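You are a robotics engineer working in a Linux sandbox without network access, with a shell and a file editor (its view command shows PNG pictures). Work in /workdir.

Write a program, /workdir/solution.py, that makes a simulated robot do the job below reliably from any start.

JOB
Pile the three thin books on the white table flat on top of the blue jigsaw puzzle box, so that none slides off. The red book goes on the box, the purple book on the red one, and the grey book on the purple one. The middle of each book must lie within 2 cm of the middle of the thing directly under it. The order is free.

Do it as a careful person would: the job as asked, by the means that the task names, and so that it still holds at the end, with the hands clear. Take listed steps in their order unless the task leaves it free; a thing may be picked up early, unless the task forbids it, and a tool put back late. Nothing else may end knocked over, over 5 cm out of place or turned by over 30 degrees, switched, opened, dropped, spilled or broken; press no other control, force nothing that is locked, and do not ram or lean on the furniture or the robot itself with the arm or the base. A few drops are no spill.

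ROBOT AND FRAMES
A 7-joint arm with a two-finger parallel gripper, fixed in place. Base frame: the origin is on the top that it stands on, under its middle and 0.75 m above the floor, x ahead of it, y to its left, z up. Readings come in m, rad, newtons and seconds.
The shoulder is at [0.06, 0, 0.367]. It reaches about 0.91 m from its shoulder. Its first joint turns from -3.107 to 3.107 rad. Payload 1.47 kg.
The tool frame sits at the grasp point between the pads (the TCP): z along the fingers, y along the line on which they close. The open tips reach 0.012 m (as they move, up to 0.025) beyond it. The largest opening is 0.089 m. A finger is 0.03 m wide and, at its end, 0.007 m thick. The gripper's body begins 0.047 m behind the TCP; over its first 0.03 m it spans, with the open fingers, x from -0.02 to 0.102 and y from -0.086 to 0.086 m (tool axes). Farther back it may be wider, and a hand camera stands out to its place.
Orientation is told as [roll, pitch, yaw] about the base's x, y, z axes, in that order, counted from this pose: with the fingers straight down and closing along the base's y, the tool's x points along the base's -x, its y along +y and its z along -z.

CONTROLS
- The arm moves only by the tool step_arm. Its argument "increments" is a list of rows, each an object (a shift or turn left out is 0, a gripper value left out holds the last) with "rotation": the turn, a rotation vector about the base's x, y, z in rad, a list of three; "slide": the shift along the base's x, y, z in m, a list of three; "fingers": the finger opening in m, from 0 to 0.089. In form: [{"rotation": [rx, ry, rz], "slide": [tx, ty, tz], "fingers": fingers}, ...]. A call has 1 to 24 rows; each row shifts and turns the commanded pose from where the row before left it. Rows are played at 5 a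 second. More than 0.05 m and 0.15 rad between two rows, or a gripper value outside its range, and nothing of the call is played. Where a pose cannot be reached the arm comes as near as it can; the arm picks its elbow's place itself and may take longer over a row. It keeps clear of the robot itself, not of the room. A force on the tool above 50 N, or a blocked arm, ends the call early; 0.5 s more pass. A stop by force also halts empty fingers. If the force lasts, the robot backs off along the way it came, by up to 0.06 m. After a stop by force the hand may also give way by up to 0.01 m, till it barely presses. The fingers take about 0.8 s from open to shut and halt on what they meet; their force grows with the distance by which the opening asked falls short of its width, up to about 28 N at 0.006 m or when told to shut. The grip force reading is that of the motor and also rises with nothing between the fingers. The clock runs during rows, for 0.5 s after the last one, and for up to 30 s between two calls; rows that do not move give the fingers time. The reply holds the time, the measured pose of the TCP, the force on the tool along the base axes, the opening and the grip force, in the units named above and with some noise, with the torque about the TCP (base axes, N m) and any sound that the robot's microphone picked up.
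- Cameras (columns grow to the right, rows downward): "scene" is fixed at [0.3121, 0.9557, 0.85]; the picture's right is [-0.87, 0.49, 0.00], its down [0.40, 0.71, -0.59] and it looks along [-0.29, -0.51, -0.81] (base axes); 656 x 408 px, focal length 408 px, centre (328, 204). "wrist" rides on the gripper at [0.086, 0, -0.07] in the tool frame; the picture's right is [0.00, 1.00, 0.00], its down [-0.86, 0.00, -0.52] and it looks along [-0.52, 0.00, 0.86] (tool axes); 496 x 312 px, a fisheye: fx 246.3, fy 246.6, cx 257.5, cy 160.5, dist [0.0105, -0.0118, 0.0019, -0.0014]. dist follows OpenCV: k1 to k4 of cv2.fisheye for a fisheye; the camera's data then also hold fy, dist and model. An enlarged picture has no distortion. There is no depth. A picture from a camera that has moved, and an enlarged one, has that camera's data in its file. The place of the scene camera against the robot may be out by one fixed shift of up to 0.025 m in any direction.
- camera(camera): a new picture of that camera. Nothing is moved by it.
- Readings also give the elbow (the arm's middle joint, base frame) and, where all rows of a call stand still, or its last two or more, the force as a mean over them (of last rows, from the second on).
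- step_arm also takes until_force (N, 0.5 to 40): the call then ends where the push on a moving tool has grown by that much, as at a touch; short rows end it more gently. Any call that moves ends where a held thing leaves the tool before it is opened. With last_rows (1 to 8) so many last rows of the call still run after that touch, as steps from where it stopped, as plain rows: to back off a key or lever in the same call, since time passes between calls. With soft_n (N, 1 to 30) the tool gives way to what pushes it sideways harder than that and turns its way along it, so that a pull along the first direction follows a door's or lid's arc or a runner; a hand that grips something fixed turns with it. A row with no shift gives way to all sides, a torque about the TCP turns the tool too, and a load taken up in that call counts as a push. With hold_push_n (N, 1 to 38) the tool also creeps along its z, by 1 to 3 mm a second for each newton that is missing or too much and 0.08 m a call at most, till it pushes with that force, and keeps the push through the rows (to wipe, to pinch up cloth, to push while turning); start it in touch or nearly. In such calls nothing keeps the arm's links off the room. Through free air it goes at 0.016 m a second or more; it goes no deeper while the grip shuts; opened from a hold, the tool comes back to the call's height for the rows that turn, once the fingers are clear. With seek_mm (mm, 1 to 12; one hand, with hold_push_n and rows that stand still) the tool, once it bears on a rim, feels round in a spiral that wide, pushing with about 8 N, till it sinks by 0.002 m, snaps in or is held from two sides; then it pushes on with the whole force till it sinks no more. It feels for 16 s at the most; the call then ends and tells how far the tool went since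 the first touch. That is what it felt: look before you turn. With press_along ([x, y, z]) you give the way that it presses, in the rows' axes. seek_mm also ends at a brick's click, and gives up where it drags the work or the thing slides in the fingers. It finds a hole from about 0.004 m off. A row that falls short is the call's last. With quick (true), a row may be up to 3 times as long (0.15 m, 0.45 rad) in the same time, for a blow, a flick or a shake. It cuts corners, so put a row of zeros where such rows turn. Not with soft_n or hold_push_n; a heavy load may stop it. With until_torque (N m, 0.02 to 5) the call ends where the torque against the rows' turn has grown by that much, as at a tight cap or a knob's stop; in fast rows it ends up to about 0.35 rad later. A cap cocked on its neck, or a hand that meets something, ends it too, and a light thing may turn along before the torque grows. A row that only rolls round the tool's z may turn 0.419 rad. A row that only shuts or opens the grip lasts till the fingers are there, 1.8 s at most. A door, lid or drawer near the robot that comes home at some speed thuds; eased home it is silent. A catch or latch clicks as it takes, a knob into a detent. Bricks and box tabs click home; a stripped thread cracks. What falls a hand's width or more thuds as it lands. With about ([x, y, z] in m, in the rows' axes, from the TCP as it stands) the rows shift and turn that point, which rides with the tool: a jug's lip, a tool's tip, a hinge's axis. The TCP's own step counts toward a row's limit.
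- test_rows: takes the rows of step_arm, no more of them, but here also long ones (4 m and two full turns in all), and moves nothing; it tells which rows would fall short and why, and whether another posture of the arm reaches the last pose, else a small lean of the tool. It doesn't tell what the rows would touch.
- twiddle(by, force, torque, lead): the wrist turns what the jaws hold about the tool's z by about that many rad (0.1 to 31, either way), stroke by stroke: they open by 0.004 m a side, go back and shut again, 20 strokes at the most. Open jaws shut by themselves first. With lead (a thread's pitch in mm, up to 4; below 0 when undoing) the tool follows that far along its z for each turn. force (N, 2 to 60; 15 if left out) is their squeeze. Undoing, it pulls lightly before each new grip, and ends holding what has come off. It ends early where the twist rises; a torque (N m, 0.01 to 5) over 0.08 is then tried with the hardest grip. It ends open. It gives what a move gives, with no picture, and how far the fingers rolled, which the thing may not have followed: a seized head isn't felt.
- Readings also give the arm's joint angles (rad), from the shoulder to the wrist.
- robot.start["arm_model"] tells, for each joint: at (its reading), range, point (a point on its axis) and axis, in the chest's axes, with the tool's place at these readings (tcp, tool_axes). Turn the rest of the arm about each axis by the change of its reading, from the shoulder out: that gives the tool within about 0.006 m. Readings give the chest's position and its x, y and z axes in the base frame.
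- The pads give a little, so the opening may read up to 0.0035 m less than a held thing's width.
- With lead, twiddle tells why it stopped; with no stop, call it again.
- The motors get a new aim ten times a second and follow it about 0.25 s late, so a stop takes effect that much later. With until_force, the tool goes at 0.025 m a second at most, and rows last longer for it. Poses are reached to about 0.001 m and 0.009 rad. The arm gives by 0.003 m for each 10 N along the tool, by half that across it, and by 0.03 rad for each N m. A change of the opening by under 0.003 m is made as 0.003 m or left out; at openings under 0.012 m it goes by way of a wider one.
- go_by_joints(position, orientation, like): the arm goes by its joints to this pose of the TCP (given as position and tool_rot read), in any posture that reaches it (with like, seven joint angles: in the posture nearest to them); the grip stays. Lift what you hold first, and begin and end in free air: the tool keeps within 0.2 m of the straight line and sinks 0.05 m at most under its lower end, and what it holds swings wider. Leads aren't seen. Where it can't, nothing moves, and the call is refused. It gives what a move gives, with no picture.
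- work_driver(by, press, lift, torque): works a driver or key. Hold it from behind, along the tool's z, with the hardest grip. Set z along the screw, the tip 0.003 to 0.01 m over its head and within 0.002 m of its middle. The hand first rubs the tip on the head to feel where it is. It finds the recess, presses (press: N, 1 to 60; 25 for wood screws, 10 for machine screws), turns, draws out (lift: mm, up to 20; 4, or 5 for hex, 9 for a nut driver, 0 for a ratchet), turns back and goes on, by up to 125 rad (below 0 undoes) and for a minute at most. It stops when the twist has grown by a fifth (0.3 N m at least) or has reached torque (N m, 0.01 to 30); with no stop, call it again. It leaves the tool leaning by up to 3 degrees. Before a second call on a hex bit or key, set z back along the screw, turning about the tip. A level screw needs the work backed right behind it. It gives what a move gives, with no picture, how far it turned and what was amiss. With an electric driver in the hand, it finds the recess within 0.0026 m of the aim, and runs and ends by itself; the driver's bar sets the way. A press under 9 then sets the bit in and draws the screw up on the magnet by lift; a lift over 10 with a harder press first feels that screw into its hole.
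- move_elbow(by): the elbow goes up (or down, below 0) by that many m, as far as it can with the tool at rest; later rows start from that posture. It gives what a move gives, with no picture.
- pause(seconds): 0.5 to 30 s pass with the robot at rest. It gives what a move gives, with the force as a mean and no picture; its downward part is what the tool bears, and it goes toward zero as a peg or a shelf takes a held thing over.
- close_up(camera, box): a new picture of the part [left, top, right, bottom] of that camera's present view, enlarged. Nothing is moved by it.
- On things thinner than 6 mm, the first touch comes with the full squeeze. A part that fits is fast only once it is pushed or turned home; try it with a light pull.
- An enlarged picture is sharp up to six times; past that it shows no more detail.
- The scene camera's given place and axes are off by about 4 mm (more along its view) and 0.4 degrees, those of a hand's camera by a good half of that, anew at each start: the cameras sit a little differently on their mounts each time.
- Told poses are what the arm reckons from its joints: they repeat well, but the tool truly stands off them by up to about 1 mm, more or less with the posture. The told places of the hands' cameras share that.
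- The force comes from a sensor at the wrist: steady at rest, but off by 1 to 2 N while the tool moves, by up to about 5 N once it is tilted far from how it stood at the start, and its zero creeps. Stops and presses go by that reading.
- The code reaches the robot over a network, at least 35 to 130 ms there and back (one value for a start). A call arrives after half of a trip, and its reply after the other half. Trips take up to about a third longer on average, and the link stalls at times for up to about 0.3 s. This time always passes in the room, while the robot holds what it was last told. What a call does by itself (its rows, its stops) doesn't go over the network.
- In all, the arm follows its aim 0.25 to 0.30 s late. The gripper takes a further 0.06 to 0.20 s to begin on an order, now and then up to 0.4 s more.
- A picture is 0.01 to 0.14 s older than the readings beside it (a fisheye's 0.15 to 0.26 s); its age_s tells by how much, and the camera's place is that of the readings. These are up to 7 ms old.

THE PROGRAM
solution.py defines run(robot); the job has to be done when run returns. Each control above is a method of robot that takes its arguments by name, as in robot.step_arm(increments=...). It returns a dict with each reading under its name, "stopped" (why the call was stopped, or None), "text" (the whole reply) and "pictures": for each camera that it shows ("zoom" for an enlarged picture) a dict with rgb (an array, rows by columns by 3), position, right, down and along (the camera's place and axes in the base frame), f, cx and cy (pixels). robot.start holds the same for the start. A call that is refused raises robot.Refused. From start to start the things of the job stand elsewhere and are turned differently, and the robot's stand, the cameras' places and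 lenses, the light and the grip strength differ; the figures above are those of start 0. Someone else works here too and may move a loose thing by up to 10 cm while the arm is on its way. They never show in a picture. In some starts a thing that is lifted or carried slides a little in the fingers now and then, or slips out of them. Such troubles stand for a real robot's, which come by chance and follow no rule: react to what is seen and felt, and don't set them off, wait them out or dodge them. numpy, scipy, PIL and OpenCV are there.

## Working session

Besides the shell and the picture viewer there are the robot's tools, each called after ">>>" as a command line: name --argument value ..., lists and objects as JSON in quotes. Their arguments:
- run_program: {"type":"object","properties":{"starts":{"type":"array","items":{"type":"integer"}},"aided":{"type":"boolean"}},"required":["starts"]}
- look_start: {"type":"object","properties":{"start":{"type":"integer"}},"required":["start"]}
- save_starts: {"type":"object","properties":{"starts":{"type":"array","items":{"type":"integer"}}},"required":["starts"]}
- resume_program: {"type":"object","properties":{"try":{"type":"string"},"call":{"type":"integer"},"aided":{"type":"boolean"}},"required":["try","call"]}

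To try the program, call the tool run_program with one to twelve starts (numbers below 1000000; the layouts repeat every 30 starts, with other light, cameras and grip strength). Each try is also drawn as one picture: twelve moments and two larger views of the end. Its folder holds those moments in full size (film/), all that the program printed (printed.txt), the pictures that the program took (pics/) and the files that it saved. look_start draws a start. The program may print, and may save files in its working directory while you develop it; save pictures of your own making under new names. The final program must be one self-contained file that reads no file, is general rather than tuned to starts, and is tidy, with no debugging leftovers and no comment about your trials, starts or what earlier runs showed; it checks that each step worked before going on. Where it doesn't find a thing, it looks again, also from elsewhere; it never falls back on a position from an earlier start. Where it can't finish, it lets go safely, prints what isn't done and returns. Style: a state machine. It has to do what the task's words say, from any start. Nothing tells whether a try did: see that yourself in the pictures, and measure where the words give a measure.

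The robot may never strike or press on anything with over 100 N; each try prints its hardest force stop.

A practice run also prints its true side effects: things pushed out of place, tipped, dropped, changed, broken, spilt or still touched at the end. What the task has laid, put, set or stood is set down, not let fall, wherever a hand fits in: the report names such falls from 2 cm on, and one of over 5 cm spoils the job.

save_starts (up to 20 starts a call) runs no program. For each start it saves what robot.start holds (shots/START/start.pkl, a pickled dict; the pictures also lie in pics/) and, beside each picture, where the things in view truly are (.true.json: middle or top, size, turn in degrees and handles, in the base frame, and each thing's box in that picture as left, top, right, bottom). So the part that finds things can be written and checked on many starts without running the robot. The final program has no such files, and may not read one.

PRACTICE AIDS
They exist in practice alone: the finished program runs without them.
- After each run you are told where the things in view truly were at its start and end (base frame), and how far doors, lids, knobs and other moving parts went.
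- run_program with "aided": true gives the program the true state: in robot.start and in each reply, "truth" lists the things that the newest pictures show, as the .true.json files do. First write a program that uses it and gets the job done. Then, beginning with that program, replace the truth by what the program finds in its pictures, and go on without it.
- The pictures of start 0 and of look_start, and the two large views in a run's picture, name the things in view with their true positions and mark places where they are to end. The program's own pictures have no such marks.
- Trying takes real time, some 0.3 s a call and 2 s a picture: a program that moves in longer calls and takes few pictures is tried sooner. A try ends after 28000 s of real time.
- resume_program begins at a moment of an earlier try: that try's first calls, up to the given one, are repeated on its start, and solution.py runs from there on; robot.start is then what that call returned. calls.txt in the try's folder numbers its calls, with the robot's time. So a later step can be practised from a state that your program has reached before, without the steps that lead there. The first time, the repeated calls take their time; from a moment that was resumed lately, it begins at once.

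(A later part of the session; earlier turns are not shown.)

View /workdir/runs/026_start64/film.png

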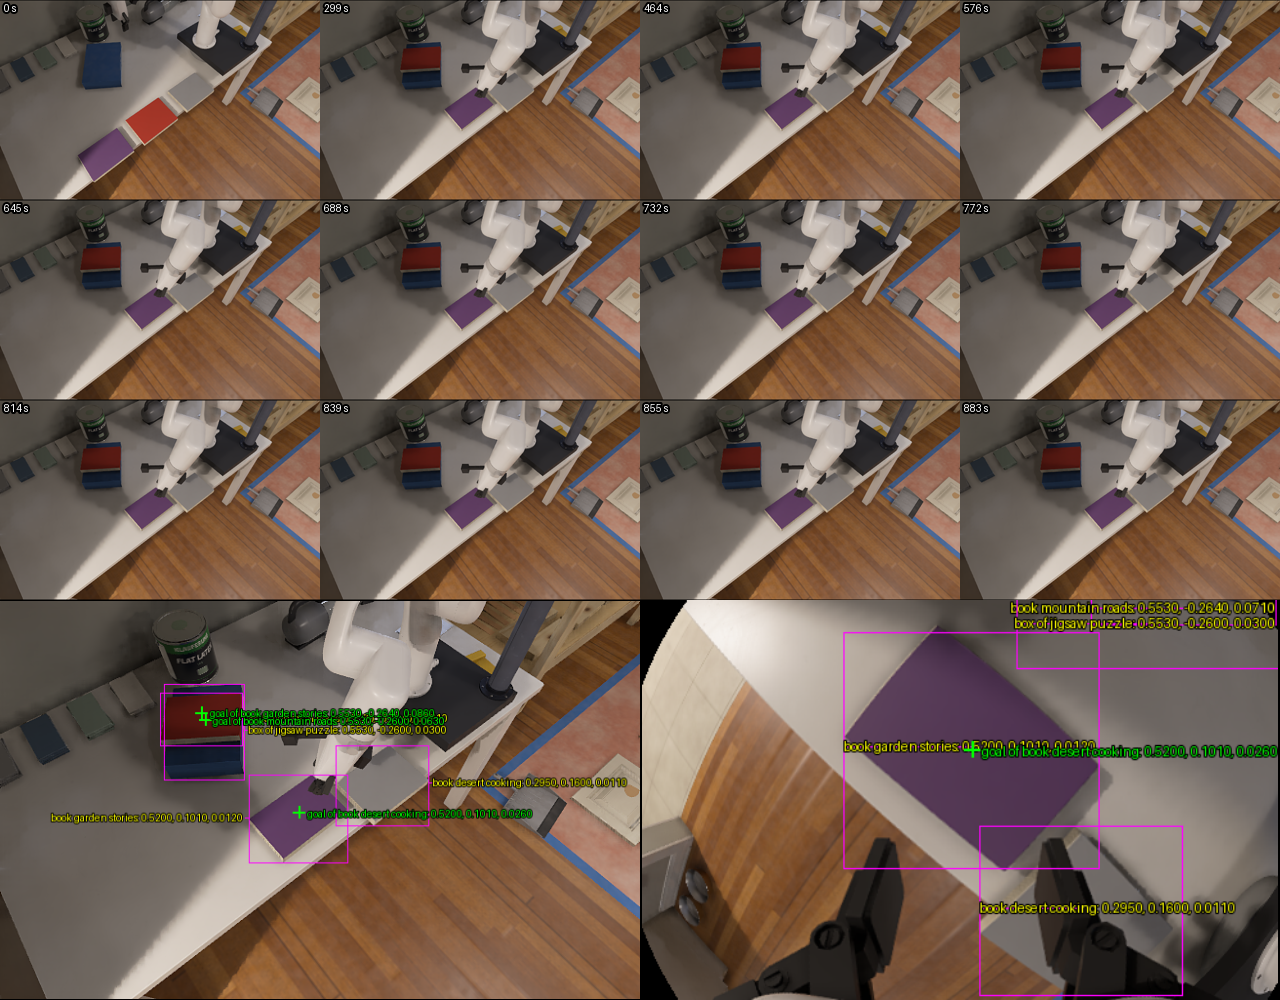

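```bash
cd /workdir; wc -l src/*.py; cat src/60_eyes.py
```

```text
  236 src/10_model.py
  137 src/20_room.py
  315 src/30_vision.py
  344 src/40_plan.py
   72 src/50_arm.py
  173 src/60_eyes.py
  309 src/70_job.py
 1586 total
# ---------------------------------------------------------------- keeping track of the things

SURE = 0.55  # the least score of a fit that is believed


class Eyes:
    """Looks for the things, and keeps the room's picture of them up to date."""

    def __init__(self, arm, room):
        self.arm, self.room = arm, room
        self.shifts = {"scene": np.zeros(3), "wrist": np.zeros(3)}  # corrections of the cameras' places
        self.views = []
        self.alarms = []  # views of the scene camera in which the pile looked out of place
        self.false_alarms = []
        self.swings = [0.0, 1.2, -1.2]

    def change_side(self):
        """Take the next looks from another side."""
        self.swings.append(self.swings.pop(0))

    def view(self, camera):
        return self.arm.view(camera, self.shifts[camera])

    def look_down(self, point):
        """A picture of the hand camera from above a point."""
        blocks = self.room.obstacles()
        for posture in plan_looks(point, 0.34 if self.room.out is None else 0.28, blocks, self.swings[0])[:4]:
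            if plan_travel(self.arm.posture, posture, OPEN, blocks) is not None:
                self.arm.travel(posture, blocks)
                self.arm.load()
                self.views.append(self.view("wrist"))
                return self.views[-1]
        raise Setback("the hand camera can't get above a place")

    def fits(self, thing, view, centre, radius):
        """The likely poses of a thing in a view, best first, each with its score."""
        blocks = self.room.others(thing) + STAND
        found = [refine(guess, [view], blocks, 0.025)
                 for guess in guesses(thing, view, blocks, centre, radius, self.room.in_work_area)]
        return sorted((fit for fit in found if self.room.is_free(fit[0])), key=lambda fit: -fit[1])

    def resting_fits(self, thing, view):
        """The likely poses, each with its score, of a thing that may lie on others or lean on them."""
        room, found = self.room, []
        for floor in (0.01, 0.023, 0.04, 0.06, 0.083, 0.106):
            level = thing.lying(thing.centre, thing.yaw, floor)
            likely = guesses(level, view, STAND, thing.centre, 0.14, room.in_work_area)[:3]
            for fit, overlap in itertools.product(likely, (0.002, -0.008)):
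                for span in (0.025, 0.015, 0.006):
                    fit, score = refine(room.settled(fit, overlap), [view], room.others(thing) + STAND, span)
                found.append((fit, score))
        return found

    def confirm(self, guess):
        """Look from above for a thing near a guess; returns whether it is there."""
        view = self.look_down(guess.centre + UP * guess.half[2])
        fit, score = refine(guess, [view], self.room.others(guess) + STAND, 0.025)
        if score < 0.7:
            fit, score = max([(fit, score)] + self.fits(guess, view, guess.centre, 0.14), key=lambda fit: fit[1])
        if self.room.out is not None and (score < 0.7 or abs(self.room.settled(fit, -0.004).top - fit.top) > 0.004):
            fit, score = max([(fit, score)] + self.resting_fits(guess, view), key=lambda fit: fit[1])
        if score < SURE:
            return False
        if flat_distance(fit.centre, guess.centre) > 0.06:
            return self.confirm(fit)
        self.room.things[fit.name] = fit
        return True

    def find(self, thing):
        """Find a thing anywhere: by the scene camera first, then by the hand camera from place to place."""
        thing = thing.lying(thing.centre, thing.yaw, 0.0)
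        scene = self.view("scene")
        for guess, score in self.fits(thing, scene, SHOULDER, 0.95)[:3]:
            if score > 0.3 and self.confirm(guess):
                return
        for point in self.room.lookouts(scene):
            for guess, score in self.fits(thing, self.look_down(point), point, 0.3)[:1]:
                if score > 0.4 and self.confirm(guess):
                    return
        raise Setback(f"the {thing.name} is not to be seen")

    def update(self, thing):
        if not self.confirm(thing):
            self.find(thing)

    def find_edge(self):
        edge = rough_edge(self.views, self.room.others())
        if edge is None:
            self.look_beside_books()
            raise Setback("the table's edge is not to be seen")
        self.room.set_edge(*edge)

    def measure_edge(self):
        self.find_edge()  # again, now that all the books that jut out over it are known
        edge = fine_edge(self.views, self.room.others() + STAND, self.room.out, self.room.offset)
        if edge is None:
            self.look_beside_books()
            raise Setback("too little of the table's edge is to be seen")
        self.room.set_edge(*edge)

    def look_beside_books(self):
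        for a, b in itertools.combinations(self.room.others(BOX), 2):
            self.look_down((a.centre + b.centre) / 2)

    def calibrate_wrist(self, thing):
        """Correct the hand camera's place by measuring a thing from three sides."""
        views, places = [], []
        for _ in range(3):
            self.update(self.room.things[thing.name])
            views.append(self.views[-1])
            places.append(self.room.things[thing.name].centre)
            self.change_side()
        shift = common_shift(views, places)
        if shift is None:
            raise Setback(f"the looks at the {thing.name} do not agree")
        self.shifts["wrist"] += shift
        for view in self.views:
            view.eye += view.axes @ shift
        self.room.things[thing.name] = self.room.things[thing.name].moved(views[-1].axes @ shift * LEVEL)

    def calibrate_scene(self):
        """Correct the scene camera's place by the things that the hand camera has measured."""
        for span in (0.035, 0.008):
            view = self.view("scene")
            fits = [(*refine(thing, [view], self.room.others(thing) + STAND, span), thing)
                    for thing in self.room.others()]
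            self.shifts["scene"] += camera_shift(view, [(fit, thing) for fit, score, thing in fits if score > SURE])

    def has_moved(self, thing, view):
        """Whether a view shows an uncovered thing at another place; if so, the room takes that place over."""
        blocks = self.room.others(thing) + STAND
        steps = np.linspace(-1, 1, 7)
        if thing.colour is None and view.sees(thing.grid(steps, steps, [1]), blocks).mean() < 0.3:
            return False
        if thing.colour is not None and stray_area(thing, view, blocks) < 0.0004:
            return False
        score = refine(thing, [view], blocks, 0.006)[1]
        for fit, better in self.fits(thing, view, thing.centre, 0.13)[:1] if score < 0.7 else []:
            if better > max(SURE, score + 0.15) and flat_distance(fit.centre, thing.centre) > 0.014:
                self.room.things[fit.name] = fit
                return True
        return False

    def glance(self, *but):
        """Whether the scene camera shows that the pile or a loose book is no longer where it was."""
        view, room = self.view("scene"), self.room
        pile = room.pile()
        stray = sum(stray_area(thing, view, room.others(thing) + STAND, self.false_alarms)
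                    for thing in pile if thing.colour is not None)
        alarms = [view] if stray > 0.001 else []
        self.alarms += alarms
        return any([self.has_moved(book, view) for book in room.others(*pile, *but)] + alarms)

    def review_pile(self):
        """Measure the pile afresh; if it is where it was, whatever made it look moved is ignored from now on."""
        before = self.room.pile()
        alarms, self.alarms = self.alarms, []
        self.measure_pile()
        still = all(flat_distance(thing.centre, self.room.things[thing.name].centre) < 0.01 for thing in before)
        self.false_alarms = self.false_alarms + alarms if still else []

    def measure_pile(self):
        """Look down on the pile and measure its top, then whatever shows of the things below that."""
        room = self.room
        top, *below = room.pile()
        if not self.confirm(top):
            self.find(top)
            raise Setback(f"the {top.name} was not where it should be")
        for thing in below:
            blocks = room.others(thing) + STAND
            thing = by_colour(thing, self.views[-1], blocks)
            fit, score = refine(thing, self.views[-1:], blocks, 0.006)
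            room.things[thing.name] = fit if score > 0.7 else thing
```

```bash
cd /workdir; cat src/70_job.py
```

```text
# ---------------------------------------------------------------- the state machine

PRESS_FORCE = 13.0
PRYING_LEVER = 0.018  # between the places where a tipped book bears on the upper and on the lower pad
CENTRED, NEARLY_CENTRED, TOLERANCE = 0.007, 0.015, 0.02
FINE_CENTRINGS, MOST_SETBACKS, MOST_STEPS = 3, 14, 200


class Job:
    """The states of the job; each does one step and returns the state that follows."""

    def __init__(self, robot):
        self.arm, self.room = Arm(robot), Room()
        self.eyes = Eyes(self.arm, self.room)
        self.rank = 0  # of the book in work
        self.setbacks, self.centrings = 0, collections.Counter()
        self.target = self.pick = self.laying = self.empty = self.weight = None
        self.held = None  # the book between the fingers, in tool axes
        self.droop = 0.0  # how much lower than that its far side may hang
        self.trail = []  # the postures by which it has been carried
        self.way_out = []  # the poses by which the empty hand gets clear
        self.surveyed = self.inspected = False

    @property
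    def book(self):
        return self.room.things[BOOKS[self.rank].name]

    @property
    def support(self):
        return self.room.things[PILE[self.rank].name]

    def run(self):
        state = self.survey
        for _ in range(MOST_STEPS):
            try:
                state = state()
            except Setback as setback:
                print(f"{state.__name__}: {setback}")
                self.setbacks += 1
                self.eyes.change_side()
                state = self.recover if self.setbacks <= MOST_SETBACKS else None
            if state is None:
                break
        self.let_go()
        self.report()

    # -------- looking and deciding

    def survey(self):
        if len(self.room.things) < 2:
            self.eyes.find(BOOKS[0])
            self.eyes.calibrate_wrist(BOOKS[0])
        for thing in (BOOKS[1], BOX):
            if thing.name not in self.room.things:
                self.eyes.find(thing)
        self.eyes.find_edge()
        self.eyes.find(BOOKS[2])
        self.eyes.measure_edge()
        self.eyes.calibrate_scene()
        self.surveyed = True
        return self.choose

    def choose(self):
        """Go on with the lowest book that is not yet in its place."""
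        for self.rank in range(len(BOOKS)):
            if self.room.under(self.book) is not self.support:
                return self.locate
            allowed = CENTRED if self.centrings[self.book.name] < FINE_CENTRINGS else NEARLY_CENTRED
            if flat_distance(self.book.centre, self.support.centre) > allowed:
                return self.centre
            self.centrings[self.book.name] = FINE_CENTRINGS
        return None if self.inspected else self.inspect

    def locate(self):
        self.eyes.update(self.book)
        return self.plan

    def plan(self):
        if self.room.under(self.book) is self.support:
            return self.choose
        if self.eyes.glance(self.book):
            return self.review
        step = plan_step(self.room, self.book, self.support)
        if step is None:
            raise Setback(f"there is no way to bring the {self.book.name} to the pile")
        if isinstance(step, Pick):
            self.pick = step
            return self.grasp
        self.target = step
        return self.slide

    def review(self):
        """Measure the other loose books and the pile afresh."""
        self.eyes.glance()
        for book in self.room.others(self.book, *self.room.pile()):
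            self.eyes.confirm(book)
        self.eyes.review_pile()
        return self.choose

    def inspect(self):
        self.eyes.measure_pile()
        self.inspected = True
        return self.choose

    # -------- sliding

    def slide(self):
        """Slide the book toward the table's edge or off what it has fallen on, or another one out of its way."""
        name, things = self.target.name, self.room.things
        start, self.centrings[name] = things[name].centre, 0
        self.press_and_slide(self.target)
        self.eyes.update(things[name])
        if flat_distance(start, things[name].centre) < 0.2 * flat_distance(start, self.target.centre) - 0.002:
            raise Setback(f"the {name} did not follow the fingertips")
        return self.plan

    def centre(self):
        self.centrings[self.book.name] += 1
        self.press_and_slide(self.book.lying(self.support.centre, self.book.yaw, self.support.top))
        self.eyes.measure_pile()
        return self.choose

    def press_and_slide(self, target):
        arm, room = self.arm, self.room
        book = room.things[target.name]
        plan = plan_slide(room, book, target)
        if plan is None:
            raise Setback(f"the fingertips can't slide the {book.name}")
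        posture, touch = plan
        self.inspected = False
        arm.travel(posture, room.obstacles())
        arm.grip(0.0)
        self.way_out = [shifted(touch, 0.05 * UP)]
        missed = arm.move(shifted(touch, -(0.007 if book.is_level else 0.016) * UP), step=0.004, until_force=4)
        if missed or arm.pose[0][2] > touch[0][2] + 0.016:
            raise Setback(f"the fingertips did not meet the {book.name}")
        if self.eyes.glance() or (not room.riders(book) and self.eyes.has_moved(book, self.eyes.view("wrist"))):
            raise Setback("something has been moved")
        start, shift = arm.pose, (target.centre - book.centre) * LEVEL
        press = {"hold_push_n": PRESS_FORCE, "press_along": [0, 0, -1]}
        slid = arm.follow([start] * 3 + between(start, shifted(start, shift), step=0.009), **press)
        rest = (start[0] + shift - arm.pose[0]) * LEVEL
        if slid and 0.002 < np.linalg.norm(rest) < 0.02:
            arm.follow(between(start, shifted(start, rest), step=0.009), **press)
        room.move(book, book.lying(book.centre + arm.pose[0] - start[0], book.yaw, target.bottom))
        self.way_out = [shifted(arm.pose, 0.05 * UP)]
        self.withdraw()

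    def withdraw(self):
        way_out, self.way_out = self.way_out, []
        for pose in way_out:
            self.arm.move(pose, step=0.015)

    # -------- carrying

    def grasp(self):
        arm, room, book = self.arm, self.room, self.book
        above, before, at = self.pick.way
        arm.grip(GRASP_OPENING)
        arm.travel(self.pick.posture, room.obstacles())
        self.way_out = [above]
        if not arm.move(before):
            raise Setback("the hand met something beside the table")
        self.way_out = [before, above]
        if not arm.move(at, step=0.005, until_force=6):
            raise Setback(f"the fingers met something on their way to the {book.name}")
        self.empty = arm.load()
        if self.eyes.glance():
            raise Setback("something has been moved")
        arm.grip(0.0)
        if abs(arm.opening - 2 * book.half[2]) > 0.004:
            arm.grip(GRASP_OPENING)
            raise Setback(f"the fingers did not shut on the {book.name}")
        self.held, self.droop, self.trail = in_tool(book, arm.pose), 0.0, [arm.posture]
        return self.lift

    def lift(self):
        """Lift the book a little, and feel whether it hangs in the fingers as planned."""
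        self.arm.move(shifted(self.arm.pose, 0.015 * UP), step=0.005)
        force, moment = self.arm.load() - self.empty
        self.check_grip()
        lever, self.weight = self.book.centre - self.arm.pose[0], -force[2]
        if not 2.0 < self.weight < 8.0 or flat_distance(np.cross(moment, UP) / self.weight, lever) > 0.035:
            raise Setback(f"the {self.held.name} does not hang in the fingers as it should")
        return self.carry

    def is_holding(self):
        return self.arm.opening > self.held.half[2]

    def check_grip(self):
        """Make sure of the book in the fingers; if it has tipped in them, it pries them apart."""
        if not self.is_holding():
            raise Setback(f"the {self.held.name} is not between the fingers")
        book, hinge = held_at(self.held, self.arm.pose), self.arm.pose[0]
        angle = np.arctan(max(self.arm.opening - 2 * book.half[2] - 0.001, 0) / PRYING_LEVER)
        self.room.things[book.name] = book.tipped(hinge, angle * direction(bearing(book.centre - hinge) + np.pi / 2))
        self.droop = max(self.droop, np.sin(angle) * np.linalg.norm(book.corners - hinge, axis=1).max())

    def convey(self, run):
        """Take the held book through a run of postures, higher by as much as it droops."""
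        arm = self.arm
        for first in range(0, len(run) - 1, 2):
            poses = [shifted(forward(posture)["tool"], self.droop * UP) for posture in run[first:first + 3]]
            planned = min(postures(*poses[0]), key=lambda q: np.abs(q - run[first]).sum(), default=arm.posture)
            if np.abs(planned - arm.posture).max() > 0.15:
                arm.hop(planned)
            arrived = arm.move(*poses, step=0.02)
            self.check_grip()
            if not arrived:
                raise Setback(f"the way with the {self.held.name} was stopped")

    def carry(self):
        arm, room = self.arm, self.room
        layings = plan_layings(room, self.held, self.support) + plan_layings(room, self.held, self.support, 0.003)
        plan = (plan_transfer(room, self.held, arm.pose, layings, arm.posture)
                or plan_transfer(room, self.held, arm.pose, layings))
        if plan is None:
            raise Setback(f"there is no way to lay the {self.held.name} down")
        self.laying, run = plan
        self.trail += run
        self.convey(run)
        if self.eyes.glance(self.held):
            raise Setback("something has been moved")
        return self.lay

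    def lay(self):
        """Lower the book until its far side rests on the pile, then open slowly to let the near side down."""
        arm, laying = self.arm, self.laying
        arm.move(shifted(laying.hover, self.droop * UP))
        hanging = arm.load()[0][2]
        for sink in (0.001, 0.003, 0.005, 0.007):
            arm.move(shifted(laying.pose, -sink * UP), step=0.003, until_force=8)
            resting = arm.load()[0][2] > hanging + 1.0
            self.check_grip()
            if resting:
                break
        if not resting or arm.pose[0][2] > laying.pose[0][2] + 0.006:
            raise Setback(f"the {self.held.name} did not meet the {self.support.name} where it should")
        if self.eyes.glance(self.held):
            raise Setback("something has been moved")
        for opening in (0.034, 0.046, RELEASE_OPENING):
            arm.grip(opening)
        if arm.load()[0][2] - hanging < 0.68 * self.weight:
            raise Setback(f"the {self.held.name} stays on the lower finger")
        self.room.things[self.held.name], self.held = laying.book, None
        self.eyes.false_alarms = []
        self.way_out = [laying.away, laying.clear]
        self.withdraw()
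        self.eyes.measure_pile()
        return self.choose

    # -------- after a setback

    def recover(self):
        if self.held is not None:
            self.arm.grip(0.0)
            return self.put_back if self.is_holding() else self.search
        self.withdraw()
        return self.review if self.surveyed else self.survey

    def put_back(self):
        """Take the held book back the way it came, and leave it where it was taken."""
        arm = self.arm
        here = np.linalg.norm(forward(self.trail)["tool"][0] - arm.pose[0], axis=1).argmin()
        self.convey(self.trail[max(here, 1):0:-1])
        arm.move(forward(self.trail[0])["tool"], step=0.003, until_force=8)
        self.check_grip()
        arm.grip(GRASP_OPENING)
        self.room.things[self.held.name], self.held = self.book.lying(self.book.centre, self.book.yaw, 0.0), None
        return self.recover

    def search(self):
        """Get the hand clear after a book has slipped out of it, and find that book."""
        arm, room = self.arm, self.room
        book, self.held = held_at(self.held, arm.pose), None
        room.things[book.name] = book  # till it is found, the arm keeps as high as it was carried
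        if flat_distance(arm.pose[0], self.pick.way[-1][0]) > 0.02:
            self.way_out = [shifted(arm.pose, 0.07 * UP)]
        self.withdraw()
        self.eyes.update(book.lying(book.centre, book.yaw, 0.0))
        return self.review

    def let_go(self):
        """End with an empty hand that is clear of things, as far as that can be done without letting one fall."""
        try:
            if self.held is not None:
                self.arm.grip(0.0)
                if self.is_holding():
                    self.put_back()
            self.withdraw()
        except Setback as setback:
            print(f"let_go: {setback}")

    def report(self):
        things, faults = self.room.things, []
        for book, support in zip(BOOKS, PILE):
            book, support = things.get(book.name, book), things.get(support.name, support)
            if not self.surveyed or self.room.under(book) is not support:
                faults.append(f"the {book.name} does not lie on the {support.name}")
            elif flat_distance(book.centre, support.centre) > TOLERANCE:
                faults.append(f"the {book.name} is off the middle of the {support.name}")
        if not faults and not self.inspected:
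            faults.append("the pile has not been checked")
        print("Not done: " + "; ".join(faults) + "." if faults else "Done: the three books are piled on the box.")


def run(robot):
    Job(robot).run()
```

```bash
cd /workdir; cat src/10_model.py src/20_room.py
```

```text
"""Pile three books on the jigsaw box: red, then purple, then grey.

A book is too wide to be gripped from above. So each one is slid, under the fingertips, until it juts
out over the table's edge, taken there with a level hand, laid on the pile with the gripped strip
jutting out, and slid to the middle. A state machine runs these steps and checks each of them.
"""
import collections
import copy
import itertools

import cv2
import numpy as np
from scipy.ndimage import gaussian_filter1d, grey_opening, maximum_filter
from scipy.optimize import linprog
from scipy.spatial.transform import Rotation

# ---------------------------------------------------------------- geometry

UP, LEVEL = np.array([0.0, 0.0, 1.0]), np.array([1.0, 1.0, 0.0])
TOOL_DOWN = np.diag([-1.0, 1.0, -1.0])


def rot(axis, angle):
    """Rotation matrices about the x (0), y (1) or z (2) axis."""
    angle = np.asarray(angle, float)
    i, j = (axis + 1) % 3, (axis + 2) % 3
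    r = np.zeros(angle.shape + (3, 3))
    r[..., axis, axis] = 1
    r[..., i, i] = r[..., j, j] = np.cos(angle)
    r[..., j, i] = np.sin(angle)
    r[..., i, j] = -np.sin(angle)
    return r


def wrap(angle, period=2 * np.pi):
    return (angle + period / 2) % period - period / 2


def direction(angle):
    return np.array([np.cos(angle), np.sin(angle), 0.0])


def bearing(v):
    return np.arctan2(v[1], v[0])


def flat_distance(a, b):
    return float(np.hypot(a[0] - b[0], a[1] - b[1]))


def turn_between(r_from, r_to):
    return Rotation.from_matrix(r_to @ r_from.T).as_rotvec()


def turned(vector):
    return Rotation.from_rotvec(vector).as_matrix()


def level_hand(heading, side):
    """Tool axes with level fingers that close vertically; side 1 has the camera on their left."""
    return rot(2, heading) @ np.array([[0, 0, 1.0], [side, 0, 0], [0, side, 0]])


def hanging_hand(heading, lean):
    """Tool axes with the fingers down, leaning out along a heading, and the camera on that side."""
    return rot(2, heading) @ rot(1, -lean) @ np.diag([1.0, -1.0, -1.0])


class Block:
    """A cuboid; its axes are its length, width and height."""

    def __init__(self, centre, size, yaw=0.0):
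        self.centre = np.array(centre, float)
        self.half = np.array(size, float) / 2
        self.axes = rot(2, yaw)

    @property
    def yaw(self):
        return bearing(self.axes[:, 0])

    @property
    def top(self):
        return self.centre[2] + self.half[2]

    @property
    def bottom(self):
        return self.centre[2] - self.half[2]

    @property
    def is_level(self):
        return self.axes[2, 2] > 0.9995

    @property
    def corners(self):
        return self.grid([-1, 1], [-1, 1], [-1, 1])

    def posed(self, centre, axes):
        other = copy.copy(self)
        other.centre, other.axes = np.array(centre, float), axes
        return other

    def moved(self, shift):
        return self.posed(self.centre + shift, self.axes)

    def tipped(self, hinge, turn):
        return self.posed(hinge + turned(turn) @ (self.centre - hinge), turned(turn) @ self.axes)

    def local(self, points):
        return (points - self.centre) @ self.axes

    def grid(self, xs, ys, zs):
        """Points given as fractions of the half sizes."""
        return self.centre + (np.array(list(itertools.product(xs, ys, zs))) * self.half) @ self.axes.T

    def distance(self, points):
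        d = np.abs(self.local(points)) - self.half
        return np.linalg.norm(np.maximum(d, 0), axis=-1) + np.minimum(d.max(-1), 0)

    def inset(self, points):
        """How far points lie inside the outline, seen from above."""
        return (self.half[:2] - np.abs(self.local(points)[..., :2])).min(-1)

    def hides(self, eye, points, grow):
        start, ray = self.local(eye), (points - eye) @ self.axes + 1e-9
        a, b = (-self.half - grow - start) / ray, (self.half + grow - start) / ray
        near, far = np.minimum(a, b).max(-1), np.maximum(a, b).min(-1)
        return (near < far) & (near < 1) & (far > 0)


class Thing(Block):
    """A book or the box, with its colour as `likeness` takes it."""

    def __init__(self, name, size, colour):
        super().__init__([0, 0, size[2] / 2], size)
        self.name, self.colour = name, colour

    def lying(self, xy, yaw, floor):
        return self.posed([xy[0], xy[1], floor + self.half[2]], rot(2, yaw))


BOX = Thing("jigsaw box", (0.27, 0.19, 0.06), (131, 30, 0.26))
BOOKS = (Thing("red book", (0.2, 0.148, 0.023), (-9, 22, 0.36)),
         Thing("purple book", (0.2, 0.136, 0.023), (54, 32, 0.16)),
         Thing("grey book", (0.19, 0.146, 0.022), None))
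PILE = (BOX,) + BOOKS
FLOOR_COLOUR = (-44, 25, 0.18)

# ---------------------------------------------------------------- the arm

SHOULDER = np.array([0.06, 0.0, 0.367])
UPPER_ARM = np.array([0.0525, 0.0, 0.293])
FOREARM = np.array([-0.0775, 0.0, 0.3425])
WRIST_TO_TCP = np.array([-0.076, 0.0, 0.2468])
JOINT_LIMITS = np.array([[-2.9, 2.9], [-1.9, 1.9], [-2.9, 2.9], [0.75, 2.85],
                         [-2.85, 2.85], [-1.0, 2.45], [-2.9, 2.9]])
HAND_CAMERA = np.array([0.086, 0.0, -0.07])
OPEN = 0.089
LINK_BALLS = {
    "upper": [(-0.045, 0, -0.08, 0.058), (0, 0.015, -0.01, 0.06), (0, -0.04, 0, 0.053)],
    "elbow": [(0, -0.08, 0, 0.053), (-0.035, -0.082, 0.04, 0.045), (-0.07, -0.078, 0.08, 0.047),
              (-0.0775, -0.04, 0.09, 0.046), (-0.0775, 0.004, 0.1, 0.05), (-0.0775, 0, 0.14, 0.046)],
    "fore": [(0, 0, -0.16, 0.05), (0, -0.05, -0.11, 0.04), (0, -0.08, -0.055, 0.04), (0, -0.075, 0, 0.05),
             (0, -0.03, 0, 0.047)],
    "wrist": [(0, 0.005, 0, 0.053), (-0.04, 0, 0.02, 0.05), (-0.076, 0, -0.018, 0.048), (-0.076, 0, 0.04, 0.044)],
}


def forward(q):
    """Origin and axes of the links and the tool, for one posture or many."""
    q = np.asarray(q, float)
    r3 = rot(2, q[..., 0]) @ rot(1, q[..., 1]) @ rot(2, q[..., 2])
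    r4 = r3 @ rot(1, q[..., 3])
    r5 = r4 @ rot(2, q[..., 4])
    r6 = r5 @ rot(1, q[..., 5])
    elbow = SHOULDER + r3 @ UPPER_ARM
    wrist = elbow + r4 @ FOREARM
    return {"upper": (elbow, r3), "elbow": (elbow, r4), "fore": (wrist, r5), "wrist": (wrist, r6),
            "tool": (wrist + r6 @ WRIST_TO_TCP, r6 @ rot(2, q[..., 6] + np.pi))}


def postures(position, axes):
    """Elbow-up postures that reach a tool pose, solved in closed form for many angles of joint 7."""
    q7 = np.linspace(-2.85, 2.85, 191)
    r6 = axes @ rot(2, -q7 - np.pi)
    reach = position - r6 @ WRIST_TO_TCP - SHOULDER
    a, b = np.linalg.norm(UPPER_ARM), np.linalg.norm(FOREARM)
    straight = np.arctan2(UPPER_ARM[0], UPPER_ARM[2]) - np.arctan2(FOREARM[0], FOREARM[2])
    found = []
    with np.errstate(invalid="ignore"):
        q4 = straight + np.arccos(((reach ** 2).sum(1) - a * a - b * b) / (2 * a * b))
        in4 = rot(1, -q4) @ UPPER_ARM + FOREARM
        in6 = np.einsum("nji,nj->ni", r6, reach)
        spread = np.arccos(in4[:, 2] / np.hypot(in6[:, 0], in6[:, 2]))
        for branch in (1, -1):
            q6 = wrap(branch * spread - np.arctan2(in6[:, 0], in6[:, 2]))
            in5 = np.einsum("nij,nj->ni", rot(1, q6), in6)
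            q5 = wrap(np.arctan2(0, in4[:, 0]) - np.arctan2(in5[:, 1], in5[:, 0]))
            r3 = r6 @ rot(1, -q6) @ rot(2, -q5) @ rot(1, -q4)
            for s in (1, -1):
                q1 = np.arctan2(s * r3[:, 1, 2], s * r3[:, 0, 2])
                q3 = np.arctan2(s * r3[:, 2, 1], -s * r3[:, 2, 0])
                found.append(np.stack([q1, s * np.arccos(r3[:, 2, 2]), q3, q4, q5, q6, q7], 1))
    q = np.concatenate(found)
    return q[((q > JOINT_LIMITS[:, 0]) & (q < JOINT_LIMITS[:, 1])).all(1) & (np.abs(q[:, 2]) < 1.5)]


def fingertip(opening):
    """How far the tips reach beyond the TCP."""
    return np.sqrt(0.055 ** 2 - (opening / 2 - 0.009) ** 2) - 0.03


def hand_balls(opening):
    """Balls (x, y, z, radius) that make up the hand, in tool axes; the twelve of the pads come first."""
    tip, pad, knuckle = fingertip(opening), opening / 2, 0.0545 + 0.37 * opening
    balls = [(x, s * (pad + 0.0035), tip - back, 0.0035)
             for s in (1, -1) for x in (0.0125, -0.0125) for back in (0.0025, 0.019, 0.035)]
    for s in (1, -1):
        balls += [(0, s * (pad + 0.007), tip - 0.016, 0.007), (0, s * (pad + 0.009), tip - 0.033, 0.009),
                  (0, s * (pad + 0.018), tip - 0.054, 0.017), (0, s * (knuckle - 0.009), -0.047, 0.009),
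                  (0, s * (knuckle - 0.014), -0.066, 0.011), (0, s * 0.031, -0.069, 0.023),
                  (0, s * 0.022, -0.098, 0.031), (0, s * 0.012, -0.128, 0.039)]
    balls += [(0, 0, -0.069, 0.023), (0, 0, -0.165, 0.042), (0, -0.045, -0.163, 0.014),
              (0.09, 0, -0.076, 0.021), (0.058, 0, -0.098, 0.014), (-0.052, 0, -0.095, 0.03)]
    return np.array(balls)


def placed_balls(origin, axes, balls):
    balls = np.asarray(balls, float)
    return origin[..., None, :] + balls[:, :3] @ np.swapaxes(axes, -1, -2), balls[:, 3]


def link_balls(q):
    frames = forward(q)
    parts = [placed_balls(*frames[name], balls) for name, balls in LINK_BALLS.items()]
    return np.concatenate([c for c, _ in parts], -2), np.concatenate([r for _, r in parts])

# ---------------------------------------------------------------- the room

STAND = [Block((-0.005, 0.04, 0.05), (0.29, 0.36, 0.1)), Block((0.06, 0, 0.25), (0.14, 0.14, 0.38)),
         Block((-0.11, 0.17, 0.6), (0.07, 0.07, 1.2))]
FREE_DEPTH = 0.6  # the table is free this far in from its front edge; behind that stand other things
TABLE_DEPTH = 0.85
CLUTTER_HEIGHT = 0.17
ROOM_BEHIND = 0.18  # how far the arm may go behind its stand, along the table


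class Room:
    """What is known of the table and of the things on it."""

    def __init__(self):
        self.things = {}
        self.out = self.along = self.offset = None
        self.furniture = [Block((0, 0, CLUTTER_HEIGHT - 0.5), (4, 4, 1))]

    def set_edge(self, out, offset):
        self.out, self.offset = out, offset
        along = np.cross(UP, out)
        self.along = along * np.sign(sum(thing.centre @ along for thing in self.things.values()))

        def slab(depth, place, top):
            centre = self.point(place + 2, depth + 2) + UP * (top - 2)
            return Block(centre, (4, 4, 4), bearing(out))

        self.furniture = [slab(0, -2, 0), slab(FREE_DEPTH, -2, CLUTTER_HEIGHT), slab(TABLE_DEPTH, -2, 2),
                          slab(-2, -4 - ROOM_BEHIND, 2)]

    def point(self, place, depth):
        return self.along * place + self.out * (self.offset - depth)

    def depth(self, points):
        return self.offset - points @ self.out

    def in_work_area(self, points):
        free = (STAND[0].inset(points) < -0.04) & (np.linalg.norm(points, axis=-1) < 1.0)
        if self.out is None:
            return free
        return free & (self.depth(points) > 0) & (self.depth(points) < FREE_DEPTH) & (points @ self.along > 0)

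    def others(self, *things):
        names = [thing.name for thing in things]
        return [thing for thing in self.things.values() if thing.name not in names]

    def obstacles(self, *but):
        return self.furniture + STAND + self.others(*but)

    def under(self, thing):
        """The thing that another lies flat on, or None."""
        return next((other for other in self.others(thing)
                     if abs(other.top - thing.bottom) < 0.003 and other.inset(thing.centre) > 0), None)

    def riders(self, thing):
        """The things that are piled on a thing."""
        above = [other for other in self.others(thing) if self.under(other) is thing]
        return above + [rider for other in above for rider in self.riders(other)]

    def pile(self):
        """The box and what is piled on it, from the top down."""
        box = self.things[BOX.name]
        return sorted([box] + self.riders(box), key=lambda thing: -thing.top)

    def footing(self, thing, points):
        """How far points lie inside the outline of what a thing lies on."""
        support = self.under(thing)
        return self.depth(points) if support is None else support.inset(points)

    def is_free(self, thing):
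        """Whether a thing can be where it is without reaching into another."""
        steps = np.linspace(-0.85, 0.85, 9)
        return all(other.distance(thing.grid(steps, steps, [0])).min() > -0.002 for other in self.others(thing))

    def settled(self, thing, overlap=0.002):
        """A thing as it comes to rest where it is: flat on the table, or on others that it overlaps, or leaning."""
        flat, steps = thing.lying(thing.centre, thing.yaw, 0.0), np.linspace(-1, 1, 25)
        points = flat.grid(steps, steps, [-1])
        beneath = [other for other in self.others(thing, *self.riders(thing)) if other.is_level] + STAND[:1]
        floor = np.max([block.top * (block.inset(points) > overlap) for block in beneath], axis=0)
        terms = np.c_[(points - flat.centre)[:, :2], np.ones(len(points))]
        slope_x, slope_y, height = linprog(UP, -terms, -floor, bounds=(None, None)).x  # the lowest plane over them
        angle = np.arctan(np.hypot(slope_x, slope_y))
        tilt = turned(angle * direction(np.arctan2(-slope_x, slope_y)))
        return thing.posed(flat.centre * LEVEL + UP * (height + thing.half[2] / np.cos(angle)), tilt @ flat.axes)

    def lookouts(self, scene):
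        """Points from above which the hand camera sees all of the place where the work is."""
        if self.out is not None:
            return [self.point(place, depth) for depth in (0.08, 0.38) for place in (0.28, 0.5, 0.7)]
        middle = scene.eye - scene.axes[:, 2] * scene.eye[2] / scene.axes[2, 2]
        return [middle] + [middle + 0.15 * direction(angle) for angle in np.arange(4) * np.pi / 2]

    def move(self, thing, target):
        """Put a thing to a new place, with what is piled on it."""
        for rider in self.riders(thing):
            self.things[rider.name] = held_at(in_tool(rider, (thing.centre, thing.axes)), (target.centre, target.axes))
        self.things[thing.name] = target

    def with_thing(self, thing):
        other = copy.copy(self)
        other.things = {**self.things, thing.name: thing}
        return other

    def without(self, *things):
        other = copy.copy(self)
        other.things = {thing.name: thing for thing in self.others(*things)}
        return other


def gap(centres, radii, blocks):
    """The least distance between balls and blocks."""
    return np.min([(block.distance(centres) - radii).min(-1) for block in blocks], axis=0)


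def hand_gap(pose, opening, blocks):
    return gap(*placed_balls(*pose, hand_balls(opening)), blocks)


def held_at(held, pose):
    """Where a thing, given in tool axes, is when the tool has this pose."""
    return held.posed(pose[0] + pose[1] @ held.centre, pose[1] @ held.axes)


def in_tool(thing, pose):
    return thing.posed((thing.centre - pose[0]) @ pose[1], pose[1].T @ thing.axes)


def tool_at(held, thing):
    """The pose of the tool that puts a thing, given in tool axes, to a place."""
    axes = thing.axes @ held.axes.T
    return thing.centre - axes @ held.centre, axes


def shifted(pose, shift):
    return pose[0] + shift, pose[1]
```

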